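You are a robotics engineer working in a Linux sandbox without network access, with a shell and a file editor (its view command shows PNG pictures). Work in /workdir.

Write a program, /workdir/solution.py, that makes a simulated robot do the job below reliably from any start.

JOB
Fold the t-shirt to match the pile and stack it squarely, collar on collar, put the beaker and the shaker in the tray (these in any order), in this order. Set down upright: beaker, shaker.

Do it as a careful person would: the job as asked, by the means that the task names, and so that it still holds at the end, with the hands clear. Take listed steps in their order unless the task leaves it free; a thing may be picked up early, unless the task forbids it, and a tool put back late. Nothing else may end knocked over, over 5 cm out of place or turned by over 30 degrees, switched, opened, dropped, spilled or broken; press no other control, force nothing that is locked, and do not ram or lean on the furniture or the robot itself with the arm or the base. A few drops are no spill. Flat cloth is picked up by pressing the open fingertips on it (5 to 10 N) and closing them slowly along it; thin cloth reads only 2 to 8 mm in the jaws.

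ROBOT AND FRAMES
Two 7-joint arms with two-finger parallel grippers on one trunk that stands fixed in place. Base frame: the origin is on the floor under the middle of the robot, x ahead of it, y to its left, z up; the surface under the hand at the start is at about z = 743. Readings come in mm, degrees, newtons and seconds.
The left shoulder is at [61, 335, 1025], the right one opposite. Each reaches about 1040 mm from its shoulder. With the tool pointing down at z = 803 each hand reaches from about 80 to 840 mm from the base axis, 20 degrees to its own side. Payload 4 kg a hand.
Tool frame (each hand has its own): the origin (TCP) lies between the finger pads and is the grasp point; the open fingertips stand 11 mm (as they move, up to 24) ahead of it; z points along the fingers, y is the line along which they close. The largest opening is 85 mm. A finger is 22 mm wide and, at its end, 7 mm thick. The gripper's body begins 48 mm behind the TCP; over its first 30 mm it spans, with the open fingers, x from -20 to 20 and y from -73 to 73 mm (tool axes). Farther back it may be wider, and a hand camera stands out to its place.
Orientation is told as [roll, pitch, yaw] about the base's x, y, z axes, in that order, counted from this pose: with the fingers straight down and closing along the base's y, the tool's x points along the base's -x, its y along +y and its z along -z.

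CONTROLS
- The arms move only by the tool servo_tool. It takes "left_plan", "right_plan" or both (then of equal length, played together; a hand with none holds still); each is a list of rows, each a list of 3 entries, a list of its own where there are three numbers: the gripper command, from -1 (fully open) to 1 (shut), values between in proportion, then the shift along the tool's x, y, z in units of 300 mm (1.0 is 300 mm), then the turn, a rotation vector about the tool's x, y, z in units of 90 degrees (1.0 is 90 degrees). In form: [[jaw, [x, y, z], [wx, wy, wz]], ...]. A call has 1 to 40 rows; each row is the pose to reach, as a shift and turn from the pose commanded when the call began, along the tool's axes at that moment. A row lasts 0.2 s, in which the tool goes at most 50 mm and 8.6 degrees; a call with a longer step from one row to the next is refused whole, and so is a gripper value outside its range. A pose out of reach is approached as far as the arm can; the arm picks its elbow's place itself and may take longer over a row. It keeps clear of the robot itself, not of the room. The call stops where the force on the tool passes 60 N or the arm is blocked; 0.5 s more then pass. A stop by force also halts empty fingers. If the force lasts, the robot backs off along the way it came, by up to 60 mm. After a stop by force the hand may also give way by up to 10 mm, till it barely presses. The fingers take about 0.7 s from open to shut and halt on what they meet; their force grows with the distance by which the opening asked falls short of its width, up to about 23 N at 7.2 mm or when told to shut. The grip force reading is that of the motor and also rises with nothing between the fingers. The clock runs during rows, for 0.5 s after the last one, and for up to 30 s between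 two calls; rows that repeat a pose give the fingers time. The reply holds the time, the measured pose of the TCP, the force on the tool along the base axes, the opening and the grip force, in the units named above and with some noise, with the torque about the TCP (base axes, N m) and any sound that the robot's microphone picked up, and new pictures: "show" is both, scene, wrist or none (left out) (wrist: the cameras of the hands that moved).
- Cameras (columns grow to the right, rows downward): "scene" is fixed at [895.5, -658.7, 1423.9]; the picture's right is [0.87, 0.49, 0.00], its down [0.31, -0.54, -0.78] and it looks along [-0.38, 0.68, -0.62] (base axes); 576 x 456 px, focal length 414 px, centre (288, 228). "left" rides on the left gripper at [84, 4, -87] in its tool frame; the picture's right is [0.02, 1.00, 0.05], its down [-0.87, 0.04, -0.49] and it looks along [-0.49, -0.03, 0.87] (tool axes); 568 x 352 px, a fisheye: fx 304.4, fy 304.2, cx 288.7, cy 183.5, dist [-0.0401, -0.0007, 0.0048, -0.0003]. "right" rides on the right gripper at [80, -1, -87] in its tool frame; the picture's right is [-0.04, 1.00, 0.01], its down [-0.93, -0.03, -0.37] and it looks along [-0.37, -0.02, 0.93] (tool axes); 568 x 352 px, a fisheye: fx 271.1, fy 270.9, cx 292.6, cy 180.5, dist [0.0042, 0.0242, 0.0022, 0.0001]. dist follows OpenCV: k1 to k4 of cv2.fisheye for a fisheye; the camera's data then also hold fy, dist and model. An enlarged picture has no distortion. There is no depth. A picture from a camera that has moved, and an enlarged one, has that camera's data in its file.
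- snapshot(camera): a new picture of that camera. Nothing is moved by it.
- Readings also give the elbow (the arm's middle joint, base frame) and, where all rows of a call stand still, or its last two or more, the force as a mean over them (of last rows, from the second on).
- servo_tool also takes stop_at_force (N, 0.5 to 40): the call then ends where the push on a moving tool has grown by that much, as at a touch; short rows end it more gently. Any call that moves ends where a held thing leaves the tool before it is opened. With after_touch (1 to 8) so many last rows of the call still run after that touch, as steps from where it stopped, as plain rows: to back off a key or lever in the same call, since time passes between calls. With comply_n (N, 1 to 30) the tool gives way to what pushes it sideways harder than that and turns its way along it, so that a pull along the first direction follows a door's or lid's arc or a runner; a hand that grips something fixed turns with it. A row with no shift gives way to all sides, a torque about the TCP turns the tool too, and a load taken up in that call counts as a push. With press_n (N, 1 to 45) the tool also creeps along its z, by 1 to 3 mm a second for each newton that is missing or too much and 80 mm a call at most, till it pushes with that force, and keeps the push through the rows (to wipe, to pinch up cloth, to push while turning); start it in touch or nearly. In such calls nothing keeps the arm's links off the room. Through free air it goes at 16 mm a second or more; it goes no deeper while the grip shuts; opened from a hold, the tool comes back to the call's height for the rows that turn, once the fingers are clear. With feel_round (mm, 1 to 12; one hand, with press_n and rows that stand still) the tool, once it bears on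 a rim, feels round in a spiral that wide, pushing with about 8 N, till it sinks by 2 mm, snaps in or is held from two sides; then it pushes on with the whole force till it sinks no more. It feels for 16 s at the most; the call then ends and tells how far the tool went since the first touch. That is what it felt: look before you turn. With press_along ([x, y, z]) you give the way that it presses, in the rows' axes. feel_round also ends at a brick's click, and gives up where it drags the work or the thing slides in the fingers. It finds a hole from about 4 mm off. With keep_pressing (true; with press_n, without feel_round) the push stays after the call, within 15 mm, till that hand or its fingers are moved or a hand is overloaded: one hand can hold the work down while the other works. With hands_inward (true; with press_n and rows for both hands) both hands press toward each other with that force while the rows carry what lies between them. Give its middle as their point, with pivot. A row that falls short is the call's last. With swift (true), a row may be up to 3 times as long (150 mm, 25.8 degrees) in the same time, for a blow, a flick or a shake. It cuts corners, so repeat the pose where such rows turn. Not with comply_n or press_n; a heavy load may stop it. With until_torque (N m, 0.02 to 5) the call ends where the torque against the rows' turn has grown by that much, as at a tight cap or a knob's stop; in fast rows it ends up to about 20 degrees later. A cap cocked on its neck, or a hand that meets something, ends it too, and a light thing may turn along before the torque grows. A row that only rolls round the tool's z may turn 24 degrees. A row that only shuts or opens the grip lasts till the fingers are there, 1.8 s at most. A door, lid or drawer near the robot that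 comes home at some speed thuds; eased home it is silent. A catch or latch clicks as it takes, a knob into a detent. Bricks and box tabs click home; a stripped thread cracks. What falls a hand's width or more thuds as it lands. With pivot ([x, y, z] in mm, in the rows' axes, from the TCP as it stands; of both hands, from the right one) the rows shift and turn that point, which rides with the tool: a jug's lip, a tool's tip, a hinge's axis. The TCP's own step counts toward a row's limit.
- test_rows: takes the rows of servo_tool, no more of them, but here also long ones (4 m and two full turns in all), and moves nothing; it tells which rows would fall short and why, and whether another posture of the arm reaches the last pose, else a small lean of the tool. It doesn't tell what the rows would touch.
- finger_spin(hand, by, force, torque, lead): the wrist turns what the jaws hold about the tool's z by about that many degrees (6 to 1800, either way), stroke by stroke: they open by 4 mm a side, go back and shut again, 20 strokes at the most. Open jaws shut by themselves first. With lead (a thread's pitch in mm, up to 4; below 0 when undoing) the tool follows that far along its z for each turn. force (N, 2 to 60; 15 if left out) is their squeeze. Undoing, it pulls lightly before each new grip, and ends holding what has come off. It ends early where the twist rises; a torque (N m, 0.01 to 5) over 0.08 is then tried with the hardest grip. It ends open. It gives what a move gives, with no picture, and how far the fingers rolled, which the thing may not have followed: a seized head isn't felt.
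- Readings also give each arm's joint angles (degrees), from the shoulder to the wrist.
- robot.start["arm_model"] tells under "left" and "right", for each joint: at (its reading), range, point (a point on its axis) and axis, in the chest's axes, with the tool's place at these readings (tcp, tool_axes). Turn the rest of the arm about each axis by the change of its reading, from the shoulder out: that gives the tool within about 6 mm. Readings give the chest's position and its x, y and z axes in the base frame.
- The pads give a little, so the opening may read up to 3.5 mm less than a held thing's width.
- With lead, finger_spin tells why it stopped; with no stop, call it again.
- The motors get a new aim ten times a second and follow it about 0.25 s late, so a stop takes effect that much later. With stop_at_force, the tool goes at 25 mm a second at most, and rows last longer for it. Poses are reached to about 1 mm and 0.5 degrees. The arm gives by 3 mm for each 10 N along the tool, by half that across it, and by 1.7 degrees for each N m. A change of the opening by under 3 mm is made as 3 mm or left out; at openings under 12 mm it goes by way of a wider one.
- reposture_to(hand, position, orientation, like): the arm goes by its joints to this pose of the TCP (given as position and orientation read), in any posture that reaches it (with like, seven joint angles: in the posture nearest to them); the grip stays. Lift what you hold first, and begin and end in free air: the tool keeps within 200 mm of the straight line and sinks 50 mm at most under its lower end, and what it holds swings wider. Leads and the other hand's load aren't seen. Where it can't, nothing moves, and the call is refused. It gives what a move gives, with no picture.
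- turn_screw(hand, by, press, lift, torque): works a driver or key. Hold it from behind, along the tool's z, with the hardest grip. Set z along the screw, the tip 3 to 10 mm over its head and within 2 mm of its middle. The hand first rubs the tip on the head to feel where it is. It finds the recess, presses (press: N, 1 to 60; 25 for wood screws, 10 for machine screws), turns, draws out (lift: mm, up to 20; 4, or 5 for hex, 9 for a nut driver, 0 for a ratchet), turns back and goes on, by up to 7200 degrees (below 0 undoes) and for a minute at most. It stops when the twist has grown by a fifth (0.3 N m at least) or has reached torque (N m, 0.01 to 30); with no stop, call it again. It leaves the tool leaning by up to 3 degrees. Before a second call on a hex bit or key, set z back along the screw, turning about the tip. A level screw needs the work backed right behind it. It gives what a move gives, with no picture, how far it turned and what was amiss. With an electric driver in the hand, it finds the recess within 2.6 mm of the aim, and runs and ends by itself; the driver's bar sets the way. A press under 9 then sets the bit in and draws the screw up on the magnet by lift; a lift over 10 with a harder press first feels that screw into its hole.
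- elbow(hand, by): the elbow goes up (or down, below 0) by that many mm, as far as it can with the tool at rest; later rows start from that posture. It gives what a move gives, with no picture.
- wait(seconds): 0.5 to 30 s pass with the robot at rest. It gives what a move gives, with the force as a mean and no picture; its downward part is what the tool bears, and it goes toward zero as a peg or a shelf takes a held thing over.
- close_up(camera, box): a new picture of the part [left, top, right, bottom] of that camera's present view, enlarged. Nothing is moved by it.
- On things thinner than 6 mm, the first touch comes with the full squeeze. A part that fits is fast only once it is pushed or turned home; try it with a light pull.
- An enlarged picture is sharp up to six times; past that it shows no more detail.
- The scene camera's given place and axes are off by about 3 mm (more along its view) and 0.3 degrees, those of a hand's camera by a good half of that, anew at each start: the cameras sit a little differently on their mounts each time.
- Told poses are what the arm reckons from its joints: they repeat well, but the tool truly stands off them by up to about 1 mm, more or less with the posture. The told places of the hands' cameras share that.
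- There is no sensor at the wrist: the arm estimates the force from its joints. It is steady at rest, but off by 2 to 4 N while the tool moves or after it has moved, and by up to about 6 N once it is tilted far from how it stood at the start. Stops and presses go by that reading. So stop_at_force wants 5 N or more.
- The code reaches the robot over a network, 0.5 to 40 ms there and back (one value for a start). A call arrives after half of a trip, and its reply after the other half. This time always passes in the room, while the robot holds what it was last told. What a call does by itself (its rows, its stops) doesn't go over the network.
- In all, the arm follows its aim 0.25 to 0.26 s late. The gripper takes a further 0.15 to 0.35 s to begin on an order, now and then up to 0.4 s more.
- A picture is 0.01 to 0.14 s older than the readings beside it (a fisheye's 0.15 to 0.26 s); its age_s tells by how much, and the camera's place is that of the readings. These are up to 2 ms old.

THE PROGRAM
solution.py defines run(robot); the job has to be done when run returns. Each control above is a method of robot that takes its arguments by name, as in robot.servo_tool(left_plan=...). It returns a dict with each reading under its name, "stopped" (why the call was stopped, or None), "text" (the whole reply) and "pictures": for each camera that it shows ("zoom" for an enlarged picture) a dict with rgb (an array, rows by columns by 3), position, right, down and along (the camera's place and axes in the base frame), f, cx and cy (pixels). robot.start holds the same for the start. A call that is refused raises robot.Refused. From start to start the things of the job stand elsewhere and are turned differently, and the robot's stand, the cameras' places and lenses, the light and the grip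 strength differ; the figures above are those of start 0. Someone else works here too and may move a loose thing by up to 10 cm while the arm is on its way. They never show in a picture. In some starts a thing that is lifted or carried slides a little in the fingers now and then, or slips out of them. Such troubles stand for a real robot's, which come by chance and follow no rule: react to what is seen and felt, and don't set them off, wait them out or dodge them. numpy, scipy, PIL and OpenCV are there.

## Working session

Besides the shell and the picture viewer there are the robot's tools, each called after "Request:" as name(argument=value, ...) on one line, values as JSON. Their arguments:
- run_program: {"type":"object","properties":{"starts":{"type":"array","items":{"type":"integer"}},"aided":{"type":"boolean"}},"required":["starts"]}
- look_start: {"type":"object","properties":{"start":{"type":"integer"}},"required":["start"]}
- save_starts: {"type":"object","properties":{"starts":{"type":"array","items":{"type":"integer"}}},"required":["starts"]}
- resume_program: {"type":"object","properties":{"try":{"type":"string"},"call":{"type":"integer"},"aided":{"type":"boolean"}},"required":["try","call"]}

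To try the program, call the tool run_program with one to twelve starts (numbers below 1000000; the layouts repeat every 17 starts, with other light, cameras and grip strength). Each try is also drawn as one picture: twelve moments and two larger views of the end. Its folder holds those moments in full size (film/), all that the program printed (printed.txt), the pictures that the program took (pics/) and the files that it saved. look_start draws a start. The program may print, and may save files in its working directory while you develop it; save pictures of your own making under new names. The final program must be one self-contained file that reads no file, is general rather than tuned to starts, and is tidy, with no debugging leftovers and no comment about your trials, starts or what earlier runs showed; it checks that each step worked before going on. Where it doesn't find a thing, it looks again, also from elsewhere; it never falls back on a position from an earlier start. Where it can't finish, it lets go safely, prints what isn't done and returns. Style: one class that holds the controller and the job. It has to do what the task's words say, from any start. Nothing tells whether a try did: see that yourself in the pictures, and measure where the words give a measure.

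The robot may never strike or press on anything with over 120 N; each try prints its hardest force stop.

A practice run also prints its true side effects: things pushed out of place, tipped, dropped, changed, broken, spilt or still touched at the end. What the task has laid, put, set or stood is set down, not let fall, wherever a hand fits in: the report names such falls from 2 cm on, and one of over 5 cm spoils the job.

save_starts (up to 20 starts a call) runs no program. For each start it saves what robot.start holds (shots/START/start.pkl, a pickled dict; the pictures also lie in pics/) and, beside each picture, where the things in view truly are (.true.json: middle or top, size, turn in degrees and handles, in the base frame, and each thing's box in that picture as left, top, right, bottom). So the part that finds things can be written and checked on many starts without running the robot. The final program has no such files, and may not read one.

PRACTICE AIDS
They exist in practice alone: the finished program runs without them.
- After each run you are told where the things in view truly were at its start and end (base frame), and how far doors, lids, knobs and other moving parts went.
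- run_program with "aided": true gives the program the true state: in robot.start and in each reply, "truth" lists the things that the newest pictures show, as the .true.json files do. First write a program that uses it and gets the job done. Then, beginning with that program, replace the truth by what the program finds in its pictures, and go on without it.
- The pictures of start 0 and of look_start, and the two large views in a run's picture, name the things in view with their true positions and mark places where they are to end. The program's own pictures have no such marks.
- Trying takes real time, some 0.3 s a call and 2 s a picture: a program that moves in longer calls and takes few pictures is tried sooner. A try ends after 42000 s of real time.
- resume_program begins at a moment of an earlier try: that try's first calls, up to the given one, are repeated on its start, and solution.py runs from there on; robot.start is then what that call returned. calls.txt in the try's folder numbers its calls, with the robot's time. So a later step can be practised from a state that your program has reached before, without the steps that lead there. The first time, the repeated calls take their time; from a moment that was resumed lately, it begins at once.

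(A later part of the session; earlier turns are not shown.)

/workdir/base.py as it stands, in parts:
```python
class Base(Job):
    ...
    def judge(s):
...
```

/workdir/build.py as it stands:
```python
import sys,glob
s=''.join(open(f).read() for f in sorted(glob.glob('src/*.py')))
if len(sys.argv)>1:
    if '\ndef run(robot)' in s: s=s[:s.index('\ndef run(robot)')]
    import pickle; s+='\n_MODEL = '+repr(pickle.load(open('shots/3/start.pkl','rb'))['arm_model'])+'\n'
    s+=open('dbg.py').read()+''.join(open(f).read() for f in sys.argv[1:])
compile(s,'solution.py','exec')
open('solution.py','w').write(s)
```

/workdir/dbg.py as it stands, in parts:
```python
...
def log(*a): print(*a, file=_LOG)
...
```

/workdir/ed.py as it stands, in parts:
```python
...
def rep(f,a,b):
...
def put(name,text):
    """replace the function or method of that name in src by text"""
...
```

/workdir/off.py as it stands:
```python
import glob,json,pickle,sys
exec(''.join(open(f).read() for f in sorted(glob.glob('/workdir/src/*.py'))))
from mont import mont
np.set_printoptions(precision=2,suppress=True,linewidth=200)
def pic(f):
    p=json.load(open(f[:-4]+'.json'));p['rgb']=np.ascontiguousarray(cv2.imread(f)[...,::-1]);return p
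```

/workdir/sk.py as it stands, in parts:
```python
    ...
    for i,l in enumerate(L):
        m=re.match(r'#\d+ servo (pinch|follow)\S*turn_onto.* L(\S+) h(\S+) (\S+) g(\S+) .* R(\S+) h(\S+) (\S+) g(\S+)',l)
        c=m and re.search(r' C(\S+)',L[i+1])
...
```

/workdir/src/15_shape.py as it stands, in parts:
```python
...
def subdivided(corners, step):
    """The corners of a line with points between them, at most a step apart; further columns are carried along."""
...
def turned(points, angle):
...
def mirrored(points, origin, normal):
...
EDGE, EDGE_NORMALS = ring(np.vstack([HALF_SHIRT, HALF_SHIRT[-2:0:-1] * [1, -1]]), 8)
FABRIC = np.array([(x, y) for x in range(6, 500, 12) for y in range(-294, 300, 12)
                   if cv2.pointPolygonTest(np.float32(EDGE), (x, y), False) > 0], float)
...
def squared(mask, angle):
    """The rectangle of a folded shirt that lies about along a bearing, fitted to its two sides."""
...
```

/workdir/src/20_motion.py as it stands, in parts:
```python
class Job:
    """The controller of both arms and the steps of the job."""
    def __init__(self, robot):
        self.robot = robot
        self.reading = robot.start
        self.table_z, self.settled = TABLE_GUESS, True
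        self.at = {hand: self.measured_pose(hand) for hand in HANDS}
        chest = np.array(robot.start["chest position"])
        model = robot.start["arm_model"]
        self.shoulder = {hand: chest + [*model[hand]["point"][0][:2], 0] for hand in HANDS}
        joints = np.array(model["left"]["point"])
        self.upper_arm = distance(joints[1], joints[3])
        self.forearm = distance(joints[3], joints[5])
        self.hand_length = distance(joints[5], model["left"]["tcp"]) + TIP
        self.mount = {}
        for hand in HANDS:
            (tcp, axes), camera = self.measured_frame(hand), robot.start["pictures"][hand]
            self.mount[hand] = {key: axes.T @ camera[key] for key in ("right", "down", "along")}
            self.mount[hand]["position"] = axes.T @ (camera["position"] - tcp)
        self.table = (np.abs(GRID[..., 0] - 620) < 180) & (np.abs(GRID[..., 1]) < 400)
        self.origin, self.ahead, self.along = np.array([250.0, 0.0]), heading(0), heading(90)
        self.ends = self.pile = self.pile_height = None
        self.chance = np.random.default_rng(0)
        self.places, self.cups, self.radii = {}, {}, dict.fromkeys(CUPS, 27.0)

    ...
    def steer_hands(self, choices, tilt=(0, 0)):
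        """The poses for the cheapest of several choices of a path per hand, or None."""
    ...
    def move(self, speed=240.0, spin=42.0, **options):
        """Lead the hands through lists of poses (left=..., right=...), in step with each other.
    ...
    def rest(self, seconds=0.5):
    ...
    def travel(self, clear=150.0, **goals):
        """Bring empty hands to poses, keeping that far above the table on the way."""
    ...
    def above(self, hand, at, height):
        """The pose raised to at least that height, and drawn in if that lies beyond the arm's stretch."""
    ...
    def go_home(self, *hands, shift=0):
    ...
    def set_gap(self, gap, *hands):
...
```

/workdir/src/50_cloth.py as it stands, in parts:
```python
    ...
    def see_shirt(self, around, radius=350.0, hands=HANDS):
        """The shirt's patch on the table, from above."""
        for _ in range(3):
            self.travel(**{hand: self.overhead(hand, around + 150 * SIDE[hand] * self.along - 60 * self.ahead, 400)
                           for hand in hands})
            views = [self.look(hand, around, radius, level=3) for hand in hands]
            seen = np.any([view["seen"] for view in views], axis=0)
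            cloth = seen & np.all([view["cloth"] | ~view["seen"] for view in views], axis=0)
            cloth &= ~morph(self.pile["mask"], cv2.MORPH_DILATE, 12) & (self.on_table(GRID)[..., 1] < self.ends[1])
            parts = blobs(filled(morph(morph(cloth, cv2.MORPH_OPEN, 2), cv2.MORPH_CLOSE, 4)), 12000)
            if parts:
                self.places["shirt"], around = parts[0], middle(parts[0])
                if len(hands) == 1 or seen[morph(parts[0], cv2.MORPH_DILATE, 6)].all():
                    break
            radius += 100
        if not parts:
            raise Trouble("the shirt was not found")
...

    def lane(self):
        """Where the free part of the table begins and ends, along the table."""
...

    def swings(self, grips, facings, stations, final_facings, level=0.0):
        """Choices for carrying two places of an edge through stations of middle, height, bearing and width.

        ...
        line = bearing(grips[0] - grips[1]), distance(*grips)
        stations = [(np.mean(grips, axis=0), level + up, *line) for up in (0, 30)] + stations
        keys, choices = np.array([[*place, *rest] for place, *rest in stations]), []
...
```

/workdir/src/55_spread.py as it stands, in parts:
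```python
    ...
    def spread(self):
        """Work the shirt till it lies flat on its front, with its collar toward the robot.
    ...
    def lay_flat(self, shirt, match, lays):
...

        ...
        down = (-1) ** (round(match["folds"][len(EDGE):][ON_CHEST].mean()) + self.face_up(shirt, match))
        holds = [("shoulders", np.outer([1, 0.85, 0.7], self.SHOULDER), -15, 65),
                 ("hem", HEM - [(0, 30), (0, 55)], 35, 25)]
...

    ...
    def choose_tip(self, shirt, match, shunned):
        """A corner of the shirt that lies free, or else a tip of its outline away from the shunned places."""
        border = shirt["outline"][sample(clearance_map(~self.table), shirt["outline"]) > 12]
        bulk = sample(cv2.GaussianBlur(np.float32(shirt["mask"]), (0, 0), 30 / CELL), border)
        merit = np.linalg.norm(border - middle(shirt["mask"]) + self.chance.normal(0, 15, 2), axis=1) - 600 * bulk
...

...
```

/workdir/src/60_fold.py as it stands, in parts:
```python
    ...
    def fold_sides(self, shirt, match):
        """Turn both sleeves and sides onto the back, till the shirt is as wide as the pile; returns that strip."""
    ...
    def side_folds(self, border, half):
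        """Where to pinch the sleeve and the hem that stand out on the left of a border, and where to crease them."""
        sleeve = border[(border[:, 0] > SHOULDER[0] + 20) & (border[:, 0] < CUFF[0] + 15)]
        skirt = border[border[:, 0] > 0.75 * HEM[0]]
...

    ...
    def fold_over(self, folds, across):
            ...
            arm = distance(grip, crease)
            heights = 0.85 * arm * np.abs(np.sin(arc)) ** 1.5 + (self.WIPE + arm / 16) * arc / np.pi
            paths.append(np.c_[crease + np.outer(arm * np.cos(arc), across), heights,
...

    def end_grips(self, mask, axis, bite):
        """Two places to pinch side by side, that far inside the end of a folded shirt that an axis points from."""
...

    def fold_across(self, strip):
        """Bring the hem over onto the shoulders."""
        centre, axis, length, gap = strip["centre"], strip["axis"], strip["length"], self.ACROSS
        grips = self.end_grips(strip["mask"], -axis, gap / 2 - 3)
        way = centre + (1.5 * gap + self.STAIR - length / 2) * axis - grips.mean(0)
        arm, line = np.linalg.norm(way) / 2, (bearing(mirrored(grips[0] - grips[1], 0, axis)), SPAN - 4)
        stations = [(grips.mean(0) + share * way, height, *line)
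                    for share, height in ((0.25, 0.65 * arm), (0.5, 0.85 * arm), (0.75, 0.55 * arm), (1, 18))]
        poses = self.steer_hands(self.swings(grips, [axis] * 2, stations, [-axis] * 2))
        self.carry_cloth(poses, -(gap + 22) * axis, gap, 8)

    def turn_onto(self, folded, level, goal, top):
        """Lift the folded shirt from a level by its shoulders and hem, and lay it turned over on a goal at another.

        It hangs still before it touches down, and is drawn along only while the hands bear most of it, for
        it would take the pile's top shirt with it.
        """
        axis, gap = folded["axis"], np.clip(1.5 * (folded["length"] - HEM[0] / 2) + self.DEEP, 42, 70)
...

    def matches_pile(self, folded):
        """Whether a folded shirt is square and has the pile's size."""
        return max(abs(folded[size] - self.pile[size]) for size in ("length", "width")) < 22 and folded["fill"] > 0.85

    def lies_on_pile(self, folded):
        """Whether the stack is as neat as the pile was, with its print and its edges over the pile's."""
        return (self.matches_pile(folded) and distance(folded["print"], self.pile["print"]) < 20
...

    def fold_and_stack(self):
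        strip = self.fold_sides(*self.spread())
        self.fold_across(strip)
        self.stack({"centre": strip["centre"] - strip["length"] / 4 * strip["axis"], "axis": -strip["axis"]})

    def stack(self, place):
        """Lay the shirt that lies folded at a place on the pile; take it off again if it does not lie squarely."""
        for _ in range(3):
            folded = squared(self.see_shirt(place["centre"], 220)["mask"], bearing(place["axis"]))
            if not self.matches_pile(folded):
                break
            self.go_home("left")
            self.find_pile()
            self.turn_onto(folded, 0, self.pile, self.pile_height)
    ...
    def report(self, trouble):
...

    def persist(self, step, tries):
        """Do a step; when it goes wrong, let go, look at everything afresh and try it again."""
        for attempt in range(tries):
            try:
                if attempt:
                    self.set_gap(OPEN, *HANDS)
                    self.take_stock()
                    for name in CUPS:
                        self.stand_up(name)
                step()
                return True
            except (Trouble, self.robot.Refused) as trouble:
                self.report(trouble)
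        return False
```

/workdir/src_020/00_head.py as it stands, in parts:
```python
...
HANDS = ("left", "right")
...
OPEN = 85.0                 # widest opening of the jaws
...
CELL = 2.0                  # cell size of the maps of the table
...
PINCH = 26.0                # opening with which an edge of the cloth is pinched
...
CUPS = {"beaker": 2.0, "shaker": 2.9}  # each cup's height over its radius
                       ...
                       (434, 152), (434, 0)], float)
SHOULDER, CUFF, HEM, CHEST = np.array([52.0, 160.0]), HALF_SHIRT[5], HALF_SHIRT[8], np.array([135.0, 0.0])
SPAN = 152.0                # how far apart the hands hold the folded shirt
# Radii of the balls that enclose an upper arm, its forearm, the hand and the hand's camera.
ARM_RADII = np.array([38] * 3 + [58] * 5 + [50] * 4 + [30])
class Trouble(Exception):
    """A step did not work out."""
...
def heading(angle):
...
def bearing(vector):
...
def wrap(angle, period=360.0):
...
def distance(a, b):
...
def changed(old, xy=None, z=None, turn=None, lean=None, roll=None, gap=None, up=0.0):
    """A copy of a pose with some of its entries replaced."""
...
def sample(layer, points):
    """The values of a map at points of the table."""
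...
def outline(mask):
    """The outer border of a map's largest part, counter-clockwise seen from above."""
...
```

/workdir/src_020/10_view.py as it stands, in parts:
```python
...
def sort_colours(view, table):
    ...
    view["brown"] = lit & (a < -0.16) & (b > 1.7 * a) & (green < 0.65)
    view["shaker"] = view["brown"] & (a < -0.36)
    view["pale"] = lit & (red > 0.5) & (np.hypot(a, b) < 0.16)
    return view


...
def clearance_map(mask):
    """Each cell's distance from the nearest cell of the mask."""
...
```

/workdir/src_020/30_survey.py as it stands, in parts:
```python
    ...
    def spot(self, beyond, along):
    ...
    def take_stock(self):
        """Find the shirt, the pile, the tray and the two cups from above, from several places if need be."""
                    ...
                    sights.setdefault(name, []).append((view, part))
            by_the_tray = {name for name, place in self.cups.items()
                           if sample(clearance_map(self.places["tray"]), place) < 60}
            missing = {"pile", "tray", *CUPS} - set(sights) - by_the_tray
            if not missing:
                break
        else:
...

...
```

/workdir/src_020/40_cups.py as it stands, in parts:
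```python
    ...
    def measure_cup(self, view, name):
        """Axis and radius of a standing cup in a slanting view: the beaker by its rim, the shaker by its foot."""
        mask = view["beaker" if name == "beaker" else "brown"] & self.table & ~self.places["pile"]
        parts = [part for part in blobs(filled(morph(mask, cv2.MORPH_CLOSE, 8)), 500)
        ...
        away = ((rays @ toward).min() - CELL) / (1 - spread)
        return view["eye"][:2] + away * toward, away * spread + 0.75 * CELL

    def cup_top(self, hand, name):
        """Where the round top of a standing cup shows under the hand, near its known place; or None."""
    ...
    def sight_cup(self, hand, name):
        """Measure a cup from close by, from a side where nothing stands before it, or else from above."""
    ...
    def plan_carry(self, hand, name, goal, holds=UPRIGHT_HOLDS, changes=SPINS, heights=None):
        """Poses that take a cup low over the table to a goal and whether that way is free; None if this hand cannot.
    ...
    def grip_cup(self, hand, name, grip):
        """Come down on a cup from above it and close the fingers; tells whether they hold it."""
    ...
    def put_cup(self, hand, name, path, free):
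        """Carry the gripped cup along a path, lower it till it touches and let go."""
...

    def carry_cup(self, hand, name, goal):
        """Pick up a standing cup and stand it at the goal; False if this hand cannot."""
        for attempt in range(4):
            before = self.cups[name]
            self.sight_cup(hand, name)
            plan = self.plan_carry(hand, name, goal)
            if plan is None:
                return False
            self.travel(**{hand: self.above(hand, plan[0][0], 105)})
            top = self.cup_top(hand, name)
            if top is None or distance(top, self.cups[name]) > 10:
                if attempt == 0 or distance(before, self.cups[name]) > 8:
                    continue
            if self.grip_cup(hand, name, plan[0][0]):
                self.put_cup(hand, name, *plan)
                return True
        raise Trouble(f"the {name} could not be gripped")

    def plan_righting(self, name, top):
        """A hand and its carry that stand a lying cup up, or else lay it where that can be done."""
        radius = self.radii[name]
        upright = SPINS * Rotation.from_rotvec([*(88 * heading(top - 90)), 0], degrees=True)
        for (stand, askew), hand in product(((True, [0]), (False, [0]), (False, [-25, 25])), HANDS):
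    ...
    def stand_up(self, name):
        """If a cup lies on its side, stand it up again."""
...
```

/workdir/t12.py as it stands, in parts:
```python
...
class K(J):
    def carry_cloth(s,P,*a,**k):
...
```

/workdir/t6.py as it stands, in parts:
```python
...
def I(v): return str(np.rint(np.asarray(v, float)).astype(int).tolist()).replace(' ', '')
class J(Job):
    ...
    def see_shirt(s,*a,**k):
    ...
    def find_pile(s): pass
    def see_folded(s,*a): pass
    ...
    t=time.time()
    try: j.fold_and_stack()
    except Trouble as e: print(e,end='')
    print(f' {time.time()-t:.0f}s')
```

```bash
cd /workdir && cp -r src src_021 && cat > p.py <<'EOF'
from ed import *
rep('00','SHOULDER, CUFF, HEM, CHEST = np.array([52.0, 160.0])','SHOULDER, CUFF, HEM, CHEST = np.array([57.0, 168.0])')
rep('55','self.SHOULDER','SHOULDER')
rep('60','(self.WIPE + arm / 16)','(8 + arm / 16)')
rep('10','''    view["shaker"] = view["brown"] & (a < -0.36)
''','''    view["deep brown"], view["shaker"] = view["brown"] & (a < -0.26), view["brown"] & (a < -0.36)
''')
rep('40','else "brown"] & self.table','else "deep brown"] & self.table')
rep('40','away * spread + 0.75 * CELL','away * spread + 1.25 * CELL')
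put('carry_cup','''
    def carry_cup(self, hand, name, goal):
        """Pick up a standing cup once two looks agree on its place, and stand it at the goal; False if this hand cannot."""
        top = None
        for attempt in range(5):
            before = self.cups[name]
            if top is not None and attempt % 2 == 0:
                self.cups[name] = top
            else:
                self.sight_cup(hand, name)
            plan = self.plan_carry(hand, name, goal)
            if plan is None:
                return False
            self.travel(**{hand: self.above(hand, plan[0][0], 105)})
            top = self.cup_top(hand, name)
            second_look = before if top is None and attempt else top
            if (second_look is not None and distance(second_look, self.cups[name]) < 10
                    and self.grip_cup(hand, name, plan[0][0])):
                self.put_cup(hand, name, *plan)
                return True
        raise Trouble(f"the {name} could not be gripped")
''')
put('fold_across','''
    def fold_across(self, strip):
        """Bring the hem over to just short of the shoulders; returns the folded shirt."""
        centre, axis, length, gap = strip["centre"], strip["axis"], strip["length"], PINCH + 8
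        grips = self.end_grips(strip["mask"], -axis, gap / 2 - 3)
        way = centre + (1.5 * gap + 14 - length / 2) * axis - grips.mean(0)
        arm, line = np.linalg.norm(way) / 2, (bearing(mirrored(grips[0] - grips[1], 0, axis)), SPAN - 4)
        stations = [(grips.mean(0) + share * way, height, *line)
                    for share, height in ((0.25, 0.65 * arm), (0.5, 0.85 * arm), (0.75, 0.55 * arm), (1, 18))]
        poses = self.steer_hands(self.swings(grips, [axis] * 2, stations, [-axis] * 2))
        self.carry_cloth(poses, -(gap + 22) * axis, gap, 8)
        self.foldings += 1
        folded = squared(self.see_shirt(centre - length / 4 * axis, 220)["mask"], bearing(-axis))
        if not self.matches_pile(folded):
            raise Trouble("the folded shirt does not match the pile")
        return folded
''')
put('turn_onto','''
    def turn_onto_pile(self, folded):
        """Lift the folded shirt by its shoulders and hem, and lay it turned over on the pile.

        It hangs still before it touches down, and is drawn along only while the hands bear most of it, for
        it would take the pile's top shirt with it.
        """
        axis, gap = folded["axis"], np.clip(1.5 * (folded["length"] - HEM[0] / 2) + 36, 42, 70)
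        grips = self.end_grips(folded["mask"], -axis, gap / 2 - 2)
        held = turned(grips - folded["centre"], -bearing(axis)) - [gap / 2, 0]
        goals = self.pile["centre"] + turned(held * [1, -1] - [5, 3], bearing(self.pile["axis"]))
        onward, top = heading(bearing(self.pile["axis"]) - SKEW), self.pile_height
        hanging, line = folded["length"] / 2 + held[:, 0].mean(), (bearing(goals[0] - goals[1]) - SKEW, distance(*goals))
        high = top + hanging + 25
        stations = [(grips.mean(0) - share * hanging * axis, height, bearing(grips[0] - grips[1]), line[1])
                    for share, height in ((0.4, 0.6 * hanging), (0.75, high))]
        descent = [(hanging + 18, high - 35), (0.55 * hanging, top + 0.75 * hanging), (18, top + 0.42 * hanging), (0, top + 12)]
        stations += [(goals.mean(0) - back * onward, height, *line) for back, height in [(hanging + 18, high)] * 7 + descent]
        choices = self.swings(grips, [axis] * 2, stations, [onward] * 2)
        # With the fingers tipped inward, the outer one gets down to the lowest layer.
        poses = self.steer_hands(choices, -11 * axis) or self.steer_hands(choices, -5 * axis)
        self.carry_cloth(poses, (gap + 22) * onward, gap, 12)
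        self.stacked = True
        del self.places["shirt"]

    def take_off_pile(self):
        """Lift the shirt straight off the pile by its middle, and lay it down beside it."""
        grip, first = self.pile["centre"] + self.chance.normal(0, 15, 2), self.lane()[0]
        stations = [(grip, self.pile_height), (grip, 430), (self.spot(200, first + 120), 430), (self.spot(200, first + 380), 30)]
        path = subdivided([(*place, height, bearing(self.ahead), 1) for place, height in stations], 45)
        self.go_home("left")
        self.carry_cloth(self.steer_hands([{"right": path}]), 50 * self.along, 40)
        self.stacked = False
        self.take_stock()
''')
rep('00','''# Radii of the balls''','''SKEW = 4.0                  # how far it turns in their grip, as one of them has to reach across
# Radii of the balls''')
rep('50','def swings(self, grips, facings, stations, final_facings, level=0.0):','def swings(self, grips, facings, stations, final_facings):')
rep('50','level + up, *line','up, *line')
rep('50','cv2.MORPH_CLOSE, 4)), 12000)','cv2.MORPH_CLOSE, 4)), 6000)')
put('matches_pile','''
    def matches_pile(self, folded):
        """Whether a folded shirt is square and has the pile's size; each folding so far allows it a little more."""
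        misfit = max(abs(folded[size] - self.pile[size]) for size in ("length", "width"))
        return misfit < 21 + 2 * self.foldings and folded["fill"] > 0.86 - self.foldings / 100
''')
put('lies_on_pile','''
    def lies_on_pile(self, stack):
        """Whether the stack is as neat as the pile was, with its print and its edges over the pile's."""
        misfit = max(distance(stack["print"], self.pile["print"]), clearance_map(self.pile["mask"])[stack["mask"]].max())
        return misfit < 24 + 2 * self.foldings and stack["fill"] > 0.85
''')
put('stack','')
put('fold_and_stack','''
    def fold_and_stack(self):
        """Spread the shirt, fold it and lay it on the pile, beginning anew if it lies there badly."""
        if self.stacked or "shirt" not in self.places:
            self.take_off_pile()
        folded = self.fold_across(self.fold_sides(*self.spread()))
        self.go_home("left")
        self.find_pile()
        self.turn_onto_pile(folded)
        self.go_home("left")
        if not self.lies_on_pile(self.see_folded(self.pile["centre"], self.pile_height + 15, bearing(self.pile["axis"]))):
            raise Trouble("the shirt does not lie squarely on the pile")
''')
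put('persist','''
    def persist(self, step, tries):
        """Do a step; when it goes wrong, let go, look at everything afresh and try it again. Tells whether it worked."""
        for attempt in range(tries):
            try:
                if attempt and self.pile:
                    self.release()
                    self.take_stock()
                    for name in CUPS:
                        self.stand_up(name)
                step()
                return True
            except (Trouble, ValueError, IndexError, self.robot.Refused) as trouble:
                self.report(trouble)
        return False

    def release(self):
        """Set down whatever a hand still holds, and open both."""
        for hand in filter(self.holds, HANDS):
            self.move(speed=25, stop_at_force=6, **{hand: changed(self.at[hand], z=self.table_z + 15)})
        self.set_gap(OPEN, *HANDS)

    def work(self):
        """Do the whole job, take the hands away and print how it ended."""
        surveyed = self.persist(self.survey, 3)
        shirt_done = surveyed and self.persist(self.clear_the_table, 5) and self.persist(self.fold_and_stack, 7)
        cups_done = surveyed and self.persist(self.fill_tray, 6)
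        try:
            self.release()
            self.go_home(*HANDS)
        except (Trouble, self.robot.Refused) as trouble:
            print(f"The hands are not back home: {trouble}.")
        print("Done:" if shirt_done else "Not done:", "folding the t-shirt and stacking it squarely on the pile.")
        print("Done:" if cups_done else "Not done:", "standing the beaker and the shaker in the tray.")


def run(robot):
    Job(robot).work()
''')
s=open('src/60_fold.py').read().rstrip('\n')+'\n'; open('src/60_fold.py','w').write(s)
rep('20','''        self.chance = np.random.default_rng(0)
''','''        self.foldings, self.stacked, self.chance = 0, False, np.random.default_rng(0)
''')
rep('30','''            by_the_tray = {name for name, place in self.cups.items()
                           if sample(clearance_map(self.places["tray"]), place) < 60}
            missing = {"pile", "tray", *CUPS} - set(sights) - by_the_tray
''','''            by_the_tray = {name for name, place in self.cups.items()
                           if sample(clearance_map(self.places["tray"]), place) < 60}
            maybe_on_pile = {"shirt"} if self.foldings else set()
            missing = {"shirt", "pile", "tray", *CUPS} - set(sights) - by_the_tray - maybe_on_pile
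''')
rep('55','''        border = shirt["outline"][sample(clearance_map(~self.table), shirt["outline"]) > 12]
''','''        barred = ~self.table | (clearance_map(self.places["pile"] | self.places["tray"]) < 25)
        border = shirt["outline"][sample(clearance_map(barred), shirt["outline"]) > 12]
''')
EOF
python p.py && sed -n '/def fold_and_stack/,$p' src/60_fold.py | head -40; grep -h RESULT runs/021*/log.txt 2>/dev/null | head -30; ls; cat sk.py tc.py sm.sh
```

```text
    def fold_and_stack(self):
        """Spread the shirt, fold it and lay it on the pile, beginning anew if it lies there badly."""
        if self.stacked or "shirt" not in self.places:
            self.take_off_pile()
        folded = self.fold_across(self.fold_sides(*self.spread()))
        self.go_home("left")
        self.find_pile()
        self.turn_onto_pile(folded)
        self.go_home("left")
        if not self.lies_on_pile(self.see_folded(self.pile["centre"], self.pile_height + 15, bearing(self.pile["axis"]))):
            raise Trouble("the shirt does not lie squarely on the pile")

    # ------------------------------------------------------------------ the job

    def report(self, trouble):
        print(f"Trying again: {trouble}.")

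    def persist(self, step, tries):
        """Do a step; when it goes wrong, let go, look at everything afresh and try it again. Tells whether it worked."""
        for attempt in range(tries):
            try:
                if attempt and self.pile:
                    self.release()
                    self.take_stock()
                    for name in CUPS:
                        self.stand_up(name)
                step()
                return True
            except (Trouble, ValueError, IndexError, self.robot.Refused) as trouble:
                self.report(trouble)
        return False

    def release(self):
        """Set down whatever a hand still holds, and open both."""
        for hand in filter(self.holds, HANDS):
            self.move(speed=25, stop_at_force=6, **{hand: changed(self.at[hand], z=self.table_z + 15)})
        self.set_gap(OPEN, *HANDS)

    def work(self):
        """Do the whole job, take the hands away and print how it ended."""
RESULT [[-107,85],[-101,-109],[105,-89],[92,90],[74,-11]] top 38.0
RESULT [[-105,83],[-99,-109],[107,-92],[92,91],[81,-8]] top 36.0
RESULT [[-110,73],[-99,-103],[95,-98],[94,79],[75,0]] top 35.0
RESULT [[-108,73],[-98,-103],[97,-99],[94,80],[77,-1]] top 31.0
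RESULT [[-98,86],[-85,-109],[104,-92],[97,93],[102,6]] top 36.0
RESULT [[-98,86],[-85,-109],[104,-93],[97,93],[103,6]] top 36.0
RESULT [[-104,86],[-100,-97],[88,-87],[94,89],[92,-4]] top 39.0
RESULT [[-104,86],[-100,-97],[89,-88],[94,90],[92,-4]] top 39.0
RESULT [[-90,81],[-93,-88],[102,-94],[102,88],[97,-18]] top 49.0
RESULT [[-79,90],[-91,-87],[103,-96],[95,98],[104,-19]] top 40.0
RESULT [[-91,69],[-87,-107],[123,-78],[91,82],[83,2]] top 43.0
RESULT [[-91,69],[-87,-107],[120,-82],[93,84],[83,2]] top 42.0
RESULT [[-99,-101],[104,-91],[98,85],[-90,84],[82,-6]] top 40.0
RESULT [[-80,-90],[108,-94],[129,73],[-63,97],[109,-13]] top 47.0
RESULT [[-99,66],[-80,-110],[116,-86],[88,95],[92,9]] top 42.0
RESULT [[-99,66],[-79,-110],[117,-88],[89,96],[94,9]] top 41.0
RESULT [[-110,75],[-85,-121],[104,-79],[69,91],[64,-8]] top 53.0
RESULT [[-109,74],[-84,-121],[106,-82],[72,91],[69,-7]] top 39.0
RESULT [[-101,78],[-88,-111],[114,-86],[89,88],[102,-8]] top 33.0
RESULT [[-101,78],[-88,-111],[115,-86],[89,90],[103,-7]] top 33.0
base.py
build.py
cr.py
dbg.py
e1.py
e2.py
e3.py
e4.py
e5.py
e6.py
e7.py
e8.py
ed.py
geo.py
lg.sh
log.txt
m.py
mm.py
mont.py
mt.py
mz.py
off.py
p.py
p1.py
p2.py
p3.py
p4.py
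p5.py
par.sh
pc.py
pics
pz.py
runs
shots
sk.py
sm.sh
sn.py
solution.py
sp.py
src
src_014
src_015
src_017
src_020
src_021
st.py
start0
sv.sh
t1.py
t10.py
t11.py
t12.py
t13.py
t14.py
t15.py
t2.py
t3.py
t4.py
t5.py
t6.py
t7.py
t8.py
t9.py
tc.py
tl.sh
v
# sk.py RUN: true corners in the hands' frame before/after the flip
import re,sys,glob,numpy as np
I=lambda v:str(np.rint(v).astype(int).tolist()).replace(' ','')
for d in sorted(glob.glob(f'runs/{sys.argv[1]}_start*'),key=lambda d:int(d.split('start')[1])):
    t=open(d+'/log.txt').read()
    if 'DO stack' not in t: continue
    t=t[t.index('DO stack'):];o=d.split('start')[1].ljust(3);L=t.split('\n');k=0
    for i,l in enumerate(L):
        m=re.match(r'#\d+ servo (pinch|follow)\S*turn_onto.* L(\S+) h(\S+) (\S+) g(\S+) .* R(\S+) h(\S+) (\S+) g(\S+)',l)
        c=m and re.search(r' C(\S+)',L[i+1])
        if c and k<3:
            a,b=np.array(eval(m[2])),np.array(eval(m[6]));y=(a-b)/np.linalg.norm(a-b);R=np.array([[y[1],-y[0]],y])
            q=(np.array(eval(c[1]))-(a+b)/2)@R.T;q=q[np.argsort(np.abs(q[:,0]))];q=np.vstack([p[np.argsort(-p[:,1])] for p in (q[:2],q[2:])]);k+=1
            o+=f' | {I(q)}'+(f' g{m[5]}/{m[9]}' if k>1 else '')+(f' {m[4]}{m[8]}' if k!=2 else f' h{m[3]}/{m[7]}')
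    print(o)
# tc.py RUN: true outline corners of the packet on the table and on the pile
import pickle,re,sys,glob,numpy as np
def rot(p,a): a=np.radians(a); return np.array(p)@np.array([[np.cos(a),-np.sin(a)],[np.sin(a),np.cos(a)]])
for d in sorted(glob.glob(f'runs/{sys.argv[1]}_start*'),key=lambda d:int(d.split('start')[1])):
    t=open(d+'/log.txt').read();M=pickle.load(open(d+'/meta.pkl','rb'))
    p=re.search(r'FOLDED \d+ (\S+) (\S+)',t);c,a=np.array(eval(p[1])),float(p[2]);o=d.split('start')[1]+':'
    for n,k in [(int(x),0) for x in re.findall(r'DO stack (\d+)',t)[:1]]+[(int(x),1) for x in re.findall(r'FOLDED (\d+) .*on pile',t)[:2]]:
        s=[m['shirt'] for m in M if m['shirt'] and m['n']<=n][-1];q=rot(np.array(s['corners'])[:,:2]-c,a);q=q[np.argsort(q[:,0])]
        o+=f" L{q[2:,0].mean()-q[:2,0].mean():.0f} W{np.ptp(q[:2,1]):.0f}/{np.ptp(q[2:,1]):.0f}"+(' '+str(np.rint(q).astype(int).tolist()).replace(' ','') if k else '')
    print(o)
#!/bin/bash
# sm.sh RUN [starts]: one-line story of each start
r=$1; shift; L="$@"; [ -z "$L" ] && L=$(ls -d runs/${r}_start* | sed 's/.*start//' | sort -n)
for s in $L; do echo -n "$s: "; grep -E '^(VARIANT|DO|TROUBLE|END|RESULT|NOTE)' runs/${r}_start$s/log.txt | sed -E 's/^DO //; s/TROUBLE the/!/; s/TROUBLE/!/; s/plan_lay/lay/; s/draw_out/draw/; s/fold_//; s/ \[[0-9]+, [0-9]+\]//; s/ cpu.*//; s/VARIANT/V/' | cut -c1-${W:-60} | uniq | tr '\n' ';'; echo; done
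```

```bash
cd /workdir && cat > p.py <<'EOF'
from ed import *
rep('00','how far it turns in their grip, as one of them has to reach across','how far it turns as their fingers close on it')
EOF
python p.py; cat > e9.py <<'EOF'
class Dev(Base):
    def main(s):
        s.work()
        T=s.robot.truth;p=s.true_pile
        for n in CUPS: log('FINAL',n,I(turned(np.array(T[n]['centre'][:2])-T['tray']['top'][:2],-T['tray']['yaw'])),T[n]['tilt'],T['tray']['size'])
        if int(p['centre'][0]*10)%3==0 and _time.time()-_T0<3600:
            log('DO take_off',s.robot.n); s.take_off_pile(); s.find_pile()
    def lies_on_pile(s,f):
        r=Base.lies_on_pile(s,f); s.judge(); return r
    def shots(s,tag):
        s.rest(); P={c:s.robot.snapshot(camera=c)['pictures'][c] for c in ('left','right','scene')}
        _pickle.dump(dict(P=P,at={h:s.at[h].copy() for h in HANDS},reading={k:v for k,v in s.reading.items() if k!='pictures'},z=s.table_z,truth=s.robot.truth.get('teal t-shirt'),folded=s.folded_),open(f'{tag}{s.foldings}.pkl','wb'))
    def turn_onto_pile(s,f):
        s.folded_=f; s.flip=1
        try: Base.turn_onto_pile(s,f)
        finally: s.flip=0
    flip=0
    def play(s,rows,**o):
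        if s.flip==1 and 'press_n' in o: s.shots('before'); s.flip=2
        r=Base.play(s,rows,**o)
        if s.flip and 'press_n' in o: s.shots('after')
        return r
    def let_go(s,*a,**k):
        if s.flip: s.shots('laid')
        return Job.let_go(s,*a,**k)
    def lies_ready(s,shirt,b,lays):
        neck,angle=b['neck'],b['angle'];m=shirt['mask']
        missing = sample(clearance_map(m), neck + turned(EDGE, angle))
        extra = cKDTree(np.vstack([EDGE, FABRIC])).query(turned(outline(m) - neck, -angle))[0]
        if m.sum()*4>115000: log('NOTE',I([missing[np.abs(EDGE[:, 1]) < 80].max(),missing[np.abs(EDGE[:, 1]) < 160].max(),missing.max(),extra.max(),wrap(angle-bearing(s.ahead))]))
        r=Base.lies_ready(s,shirt,b,lays)
        if not r and _time.time()-_T0>4200: raise Exception('time')
        return r
EOF
python - <<'EOF'
s=open('/workdir/t6.py').read()
s=s.replace("    try: j.fold_and_stack()\n","    try: j.fold_and_stack(); j.take_stock=lambda:0; j.take_off_pile()\n")
open('/workdir/t6.py','w').write(s)
EOF
cat par.sh; python build.py; ./par.sh t6.py 2>&1 | cut -c1-420 | head -30
```

```text
#!/bin/bash
# par.sh script: dry run over all layouts in parallel
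for g in "0 1 2" "3 4 5" "6 7 8" "9 10 11" "12 13" "14 16 15"; do python $1 $g > /tmp/o_${g// /_}.txt 2>&1 & done; wait; cat /tmp/o_*.txt; rm /tmp/o_*.txt
0 | _flat l[-20,0][-110,0] r[48,22][-42,22] r14 | _over l[3,22][3,22] r[13,22][-7,22] r18 | _over l[3,22][3,22] r[3,38][3,38] r36 | cross l[-67,8][-107,8] r[73,38][113,38] r39 | _pile l[-87,15][-87,15] r[-87,0][-87,0] r23 | _pile r[3,0][3,8] rinf 27s
1 | _flat l[-7,0][-97,0] r[51,30][-39,30] r16 | _over l[6,22][6,22] r[6,22][6,22] r11 | _over l[-4,30][16,30] r[6,38][6,38] r17 | cross l[-64,22][-104,22] r[66,45][126,45] r78 | _pile l[-84,15][-84,15] r[-84,0][-84,0] r23 | _pile r[6,0][6,8] rinf 22s
2 | _flat l[-25,0][-115,0] r[32,8][-58,8] r13 | _over l[-12,22][-12,22] r[-12,38][-12,38] r14 | _over l[-12,22][-12,22] r[-12,38][-12,38] r14 | cross l[-62,38][-142,38] r[58,15][98,15] r45 | _pile l[-102,15][-102,22] r[-92,0][-112,0] r28 | _pile r[-12,0][-12,0] rinf 15s
12 | _flat l[-12,0][-102,0] r[55,38][-35,38] r25 | _over l[11,22][11,22] r[31,30][-9,30] r21 | _over l[11,15][11,15] r[11,38][11,38] r21 | cross l[-79,0][-79,0] r[61,45][141,45] r32 ease left -7.1 pinch ease left -7.1 carry_cloth | _pile l[101,0][101,0] r[-79,0][-79,0] r36 | _pile r[21,0][31,15] rinf 27s
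13 | _flat l[-24,0][-114,0] r[44,22][-46,22] r53 | _over l[-1,22][-1,22] r[-11,38][9,38] r81 | _over l[-1,22][-1,22] r[-11,38][9,38] r79 | cross l[-81,8][-101,8] r[89,38][89,38] r35 | _pile l[79,0][89,0] r[-81,0][-101,0] r36 | _pile r[-1,0][-1,0] rinf 25s
14 | _flat l[-7,22][-97,22] r[62,22][-28,22] r48 | _over l[16,0][16,0] r[16,38][16,38] r14 | _over l[6,22][26,22] r[16,22][16,22] r26 | cross l[106,0][106,0] r[76,38][136,38] r69 | _pile l[-74,15][-74,15] r[-74,0][-74,0] r23 | _pile r[16,0][16,0] rinf 24s
16 | _flat l[-17,0][-107,0] r[52,22][-38,22] r42 | _over l[26,38][-14,38] r[16,30][-4,30] r49 | _over l[6,30][6,22] r[6,22][6,22] r15 | cross l[-84,8][-84,8] r[86,38][106,38] r31 | _pile l[-84,15][-84,22] r[-84,0][-84,0] r23 | _pile r[6,0][6,0] rinf 24s
Traceback (most recent call last):
  File "/workdir/t6.py", line 38, in <module>
    j=layout(n); a=bearing(j.ahead); neck=j.spot(j.margin()+5,max(j.lane()[0]+263,0)); print(n,end='')
  File "/workdir/t6.py", line 32, in layout
    p=T['folded teal t-shirt']; j=J(r); j.ahead=heading(p['yaw']+90); j.along=left_of(j.ahead); c=np.array(p['centre'][:2])
      ~^^^^^^^^^^^^^^^^^^^^^^^
KeyError: 'folded teal t-shirt'
3 | _flat l[-24,0][-114,0] r[32,22][-58,22] r23 ease left -4.6 follow | _over l[8,15][-12,30] r[8,30][-12,30] r18 | _over l[-2,22][-2,22] r[-2,38][-2,38] r14 | cross l[-82,30][-102,30] r[78,22][98,22] r41 | _pile l[-102,22][-82,30] r[-92,0][-92,0] r44 | _pile r[-2,0][-2,0] rinf 27s
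4 | _flat l[-27,0][-117,0] r[28,0][-62,0] r15 | _over l[-25,38][-15,30] r[-35,38][5,38] r21 | _over l[-25,38][-15,30] r[-35,38][5,38] r20 | cross l[-75,38][-135,38] r[75,8][75,8] r30 | _pile l[-115,22][-85,30] r[-85,0][-125,0] r52 | _pile r[-15,0][-15,0] rinf 23s
5 | _flat l[-15,0][-105,0] r[33,38][-57,38] r25 | _over l[-3,38][-3,38] r[7,38][-3,38] r10 | _over l[-3,38][-3,38] r[7,38][-3,38] r10 | cross l[-43,45][-143,45] r[47,45][127,45] r111 | _pile l[-113,30][-63,45] r[-93,0][-93,0] r66 | _pile r[-3,0][-3,0] rinf 15s
6 | _flat l[-21,0][-111,0] r[37,8][-53,8] r11 | _over l[-8,22][-8,22] r[-8,38][-8,38] r23 | _over l[-8,22][-8,22] r[-8,38][-8,38] r23 | cross l[-78,38][-118,38] r[72,15][92,15] r44 | _pile l[-98,15][-98,22] r[-88,0][-108,0] r28 | _pile r[-8,0][-8,0] rinf 27s
7 | _flat l[-14,0][-104,0] r[53,22][-37,22] r14 | _over l[9,22][9,22] r[9,38][39,38] r15 | _over l[-1,22][19,22] r[9,8][9,22] r11 | cross l[89,0][109,0] r[69,22][129,22] r37 | _pile l[-81,15][-81,15] r[-81,0][-81,0] r23 | _pile r[9,0][9,0] rinf 24s
8 | _flat l[-20,0][-110,0] r[47,8][-43,8] r16 | _over l[4,15][-6,30] r[14,30][-6,30] r9 | _over l[4,30][4,22] r[4,22][4,22] r10 | cross l[-76,8][-96,8] r[84,38][104,38] r34 | _pile l[-86,15][-86,15] r[-86,0][-86,0] r23 | _pile r[4,0][4,0] rinf 14s
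9 | _flat l[-12,0][-102,0] r[55,30][-35,30] r11 | _over l[10,38][10,38] r[10,22][10,22] r16 | _over l[-10,30][20,30] r[10,15][10,30] r12 | cross l[-70,15][-90,15] r[70,38][130,38] r44 | _pile l[-90,30][-70,45] r[-80,0][-80,0] r62 | _pile r[10,0][10,0] rinf 27s
10 | _flat l[-20,0][-110,0] r[49,30][-41,30] r20 ease left -4.2 follow | _over l[4,38][4,38] r[14,45][14,38] r12 | _over l[-6,45][4,38] r[4,38][4,38] r18 | cross l[-66,30][-106,30] r[64,38][124,38] r77 | _pile l[-96,22][-76,30] r[-86,0][-86,0] r44 | _pile r[4,0][4,0] rinf 24s
11 | _flat l[-15,0][-105,0] r[43,30][-47,30] r36 | _over l[-13,38][7,38] r[-3,30][7,38] r15 | _over l[-13,38][7,38] r[-3,30][7,38] r15 | cross l[-53,38][-133,38] r[57,45][117,45] r110 | _pile l[-93,15][-93,15] r[-93,0][-93,0] r23 | _pile r[7,8][7,22] rinf 15s
```

```bash
cd /workdir && python build.py base.py e9.py
ls runs | tail -14
```

```text
020_start8
020_start9
021_start1
021_start10
021_start13
021_start14
021_start16
021_start17
021_start22
021_start3
021_start4
021_start6
021_start7
021_start9
```

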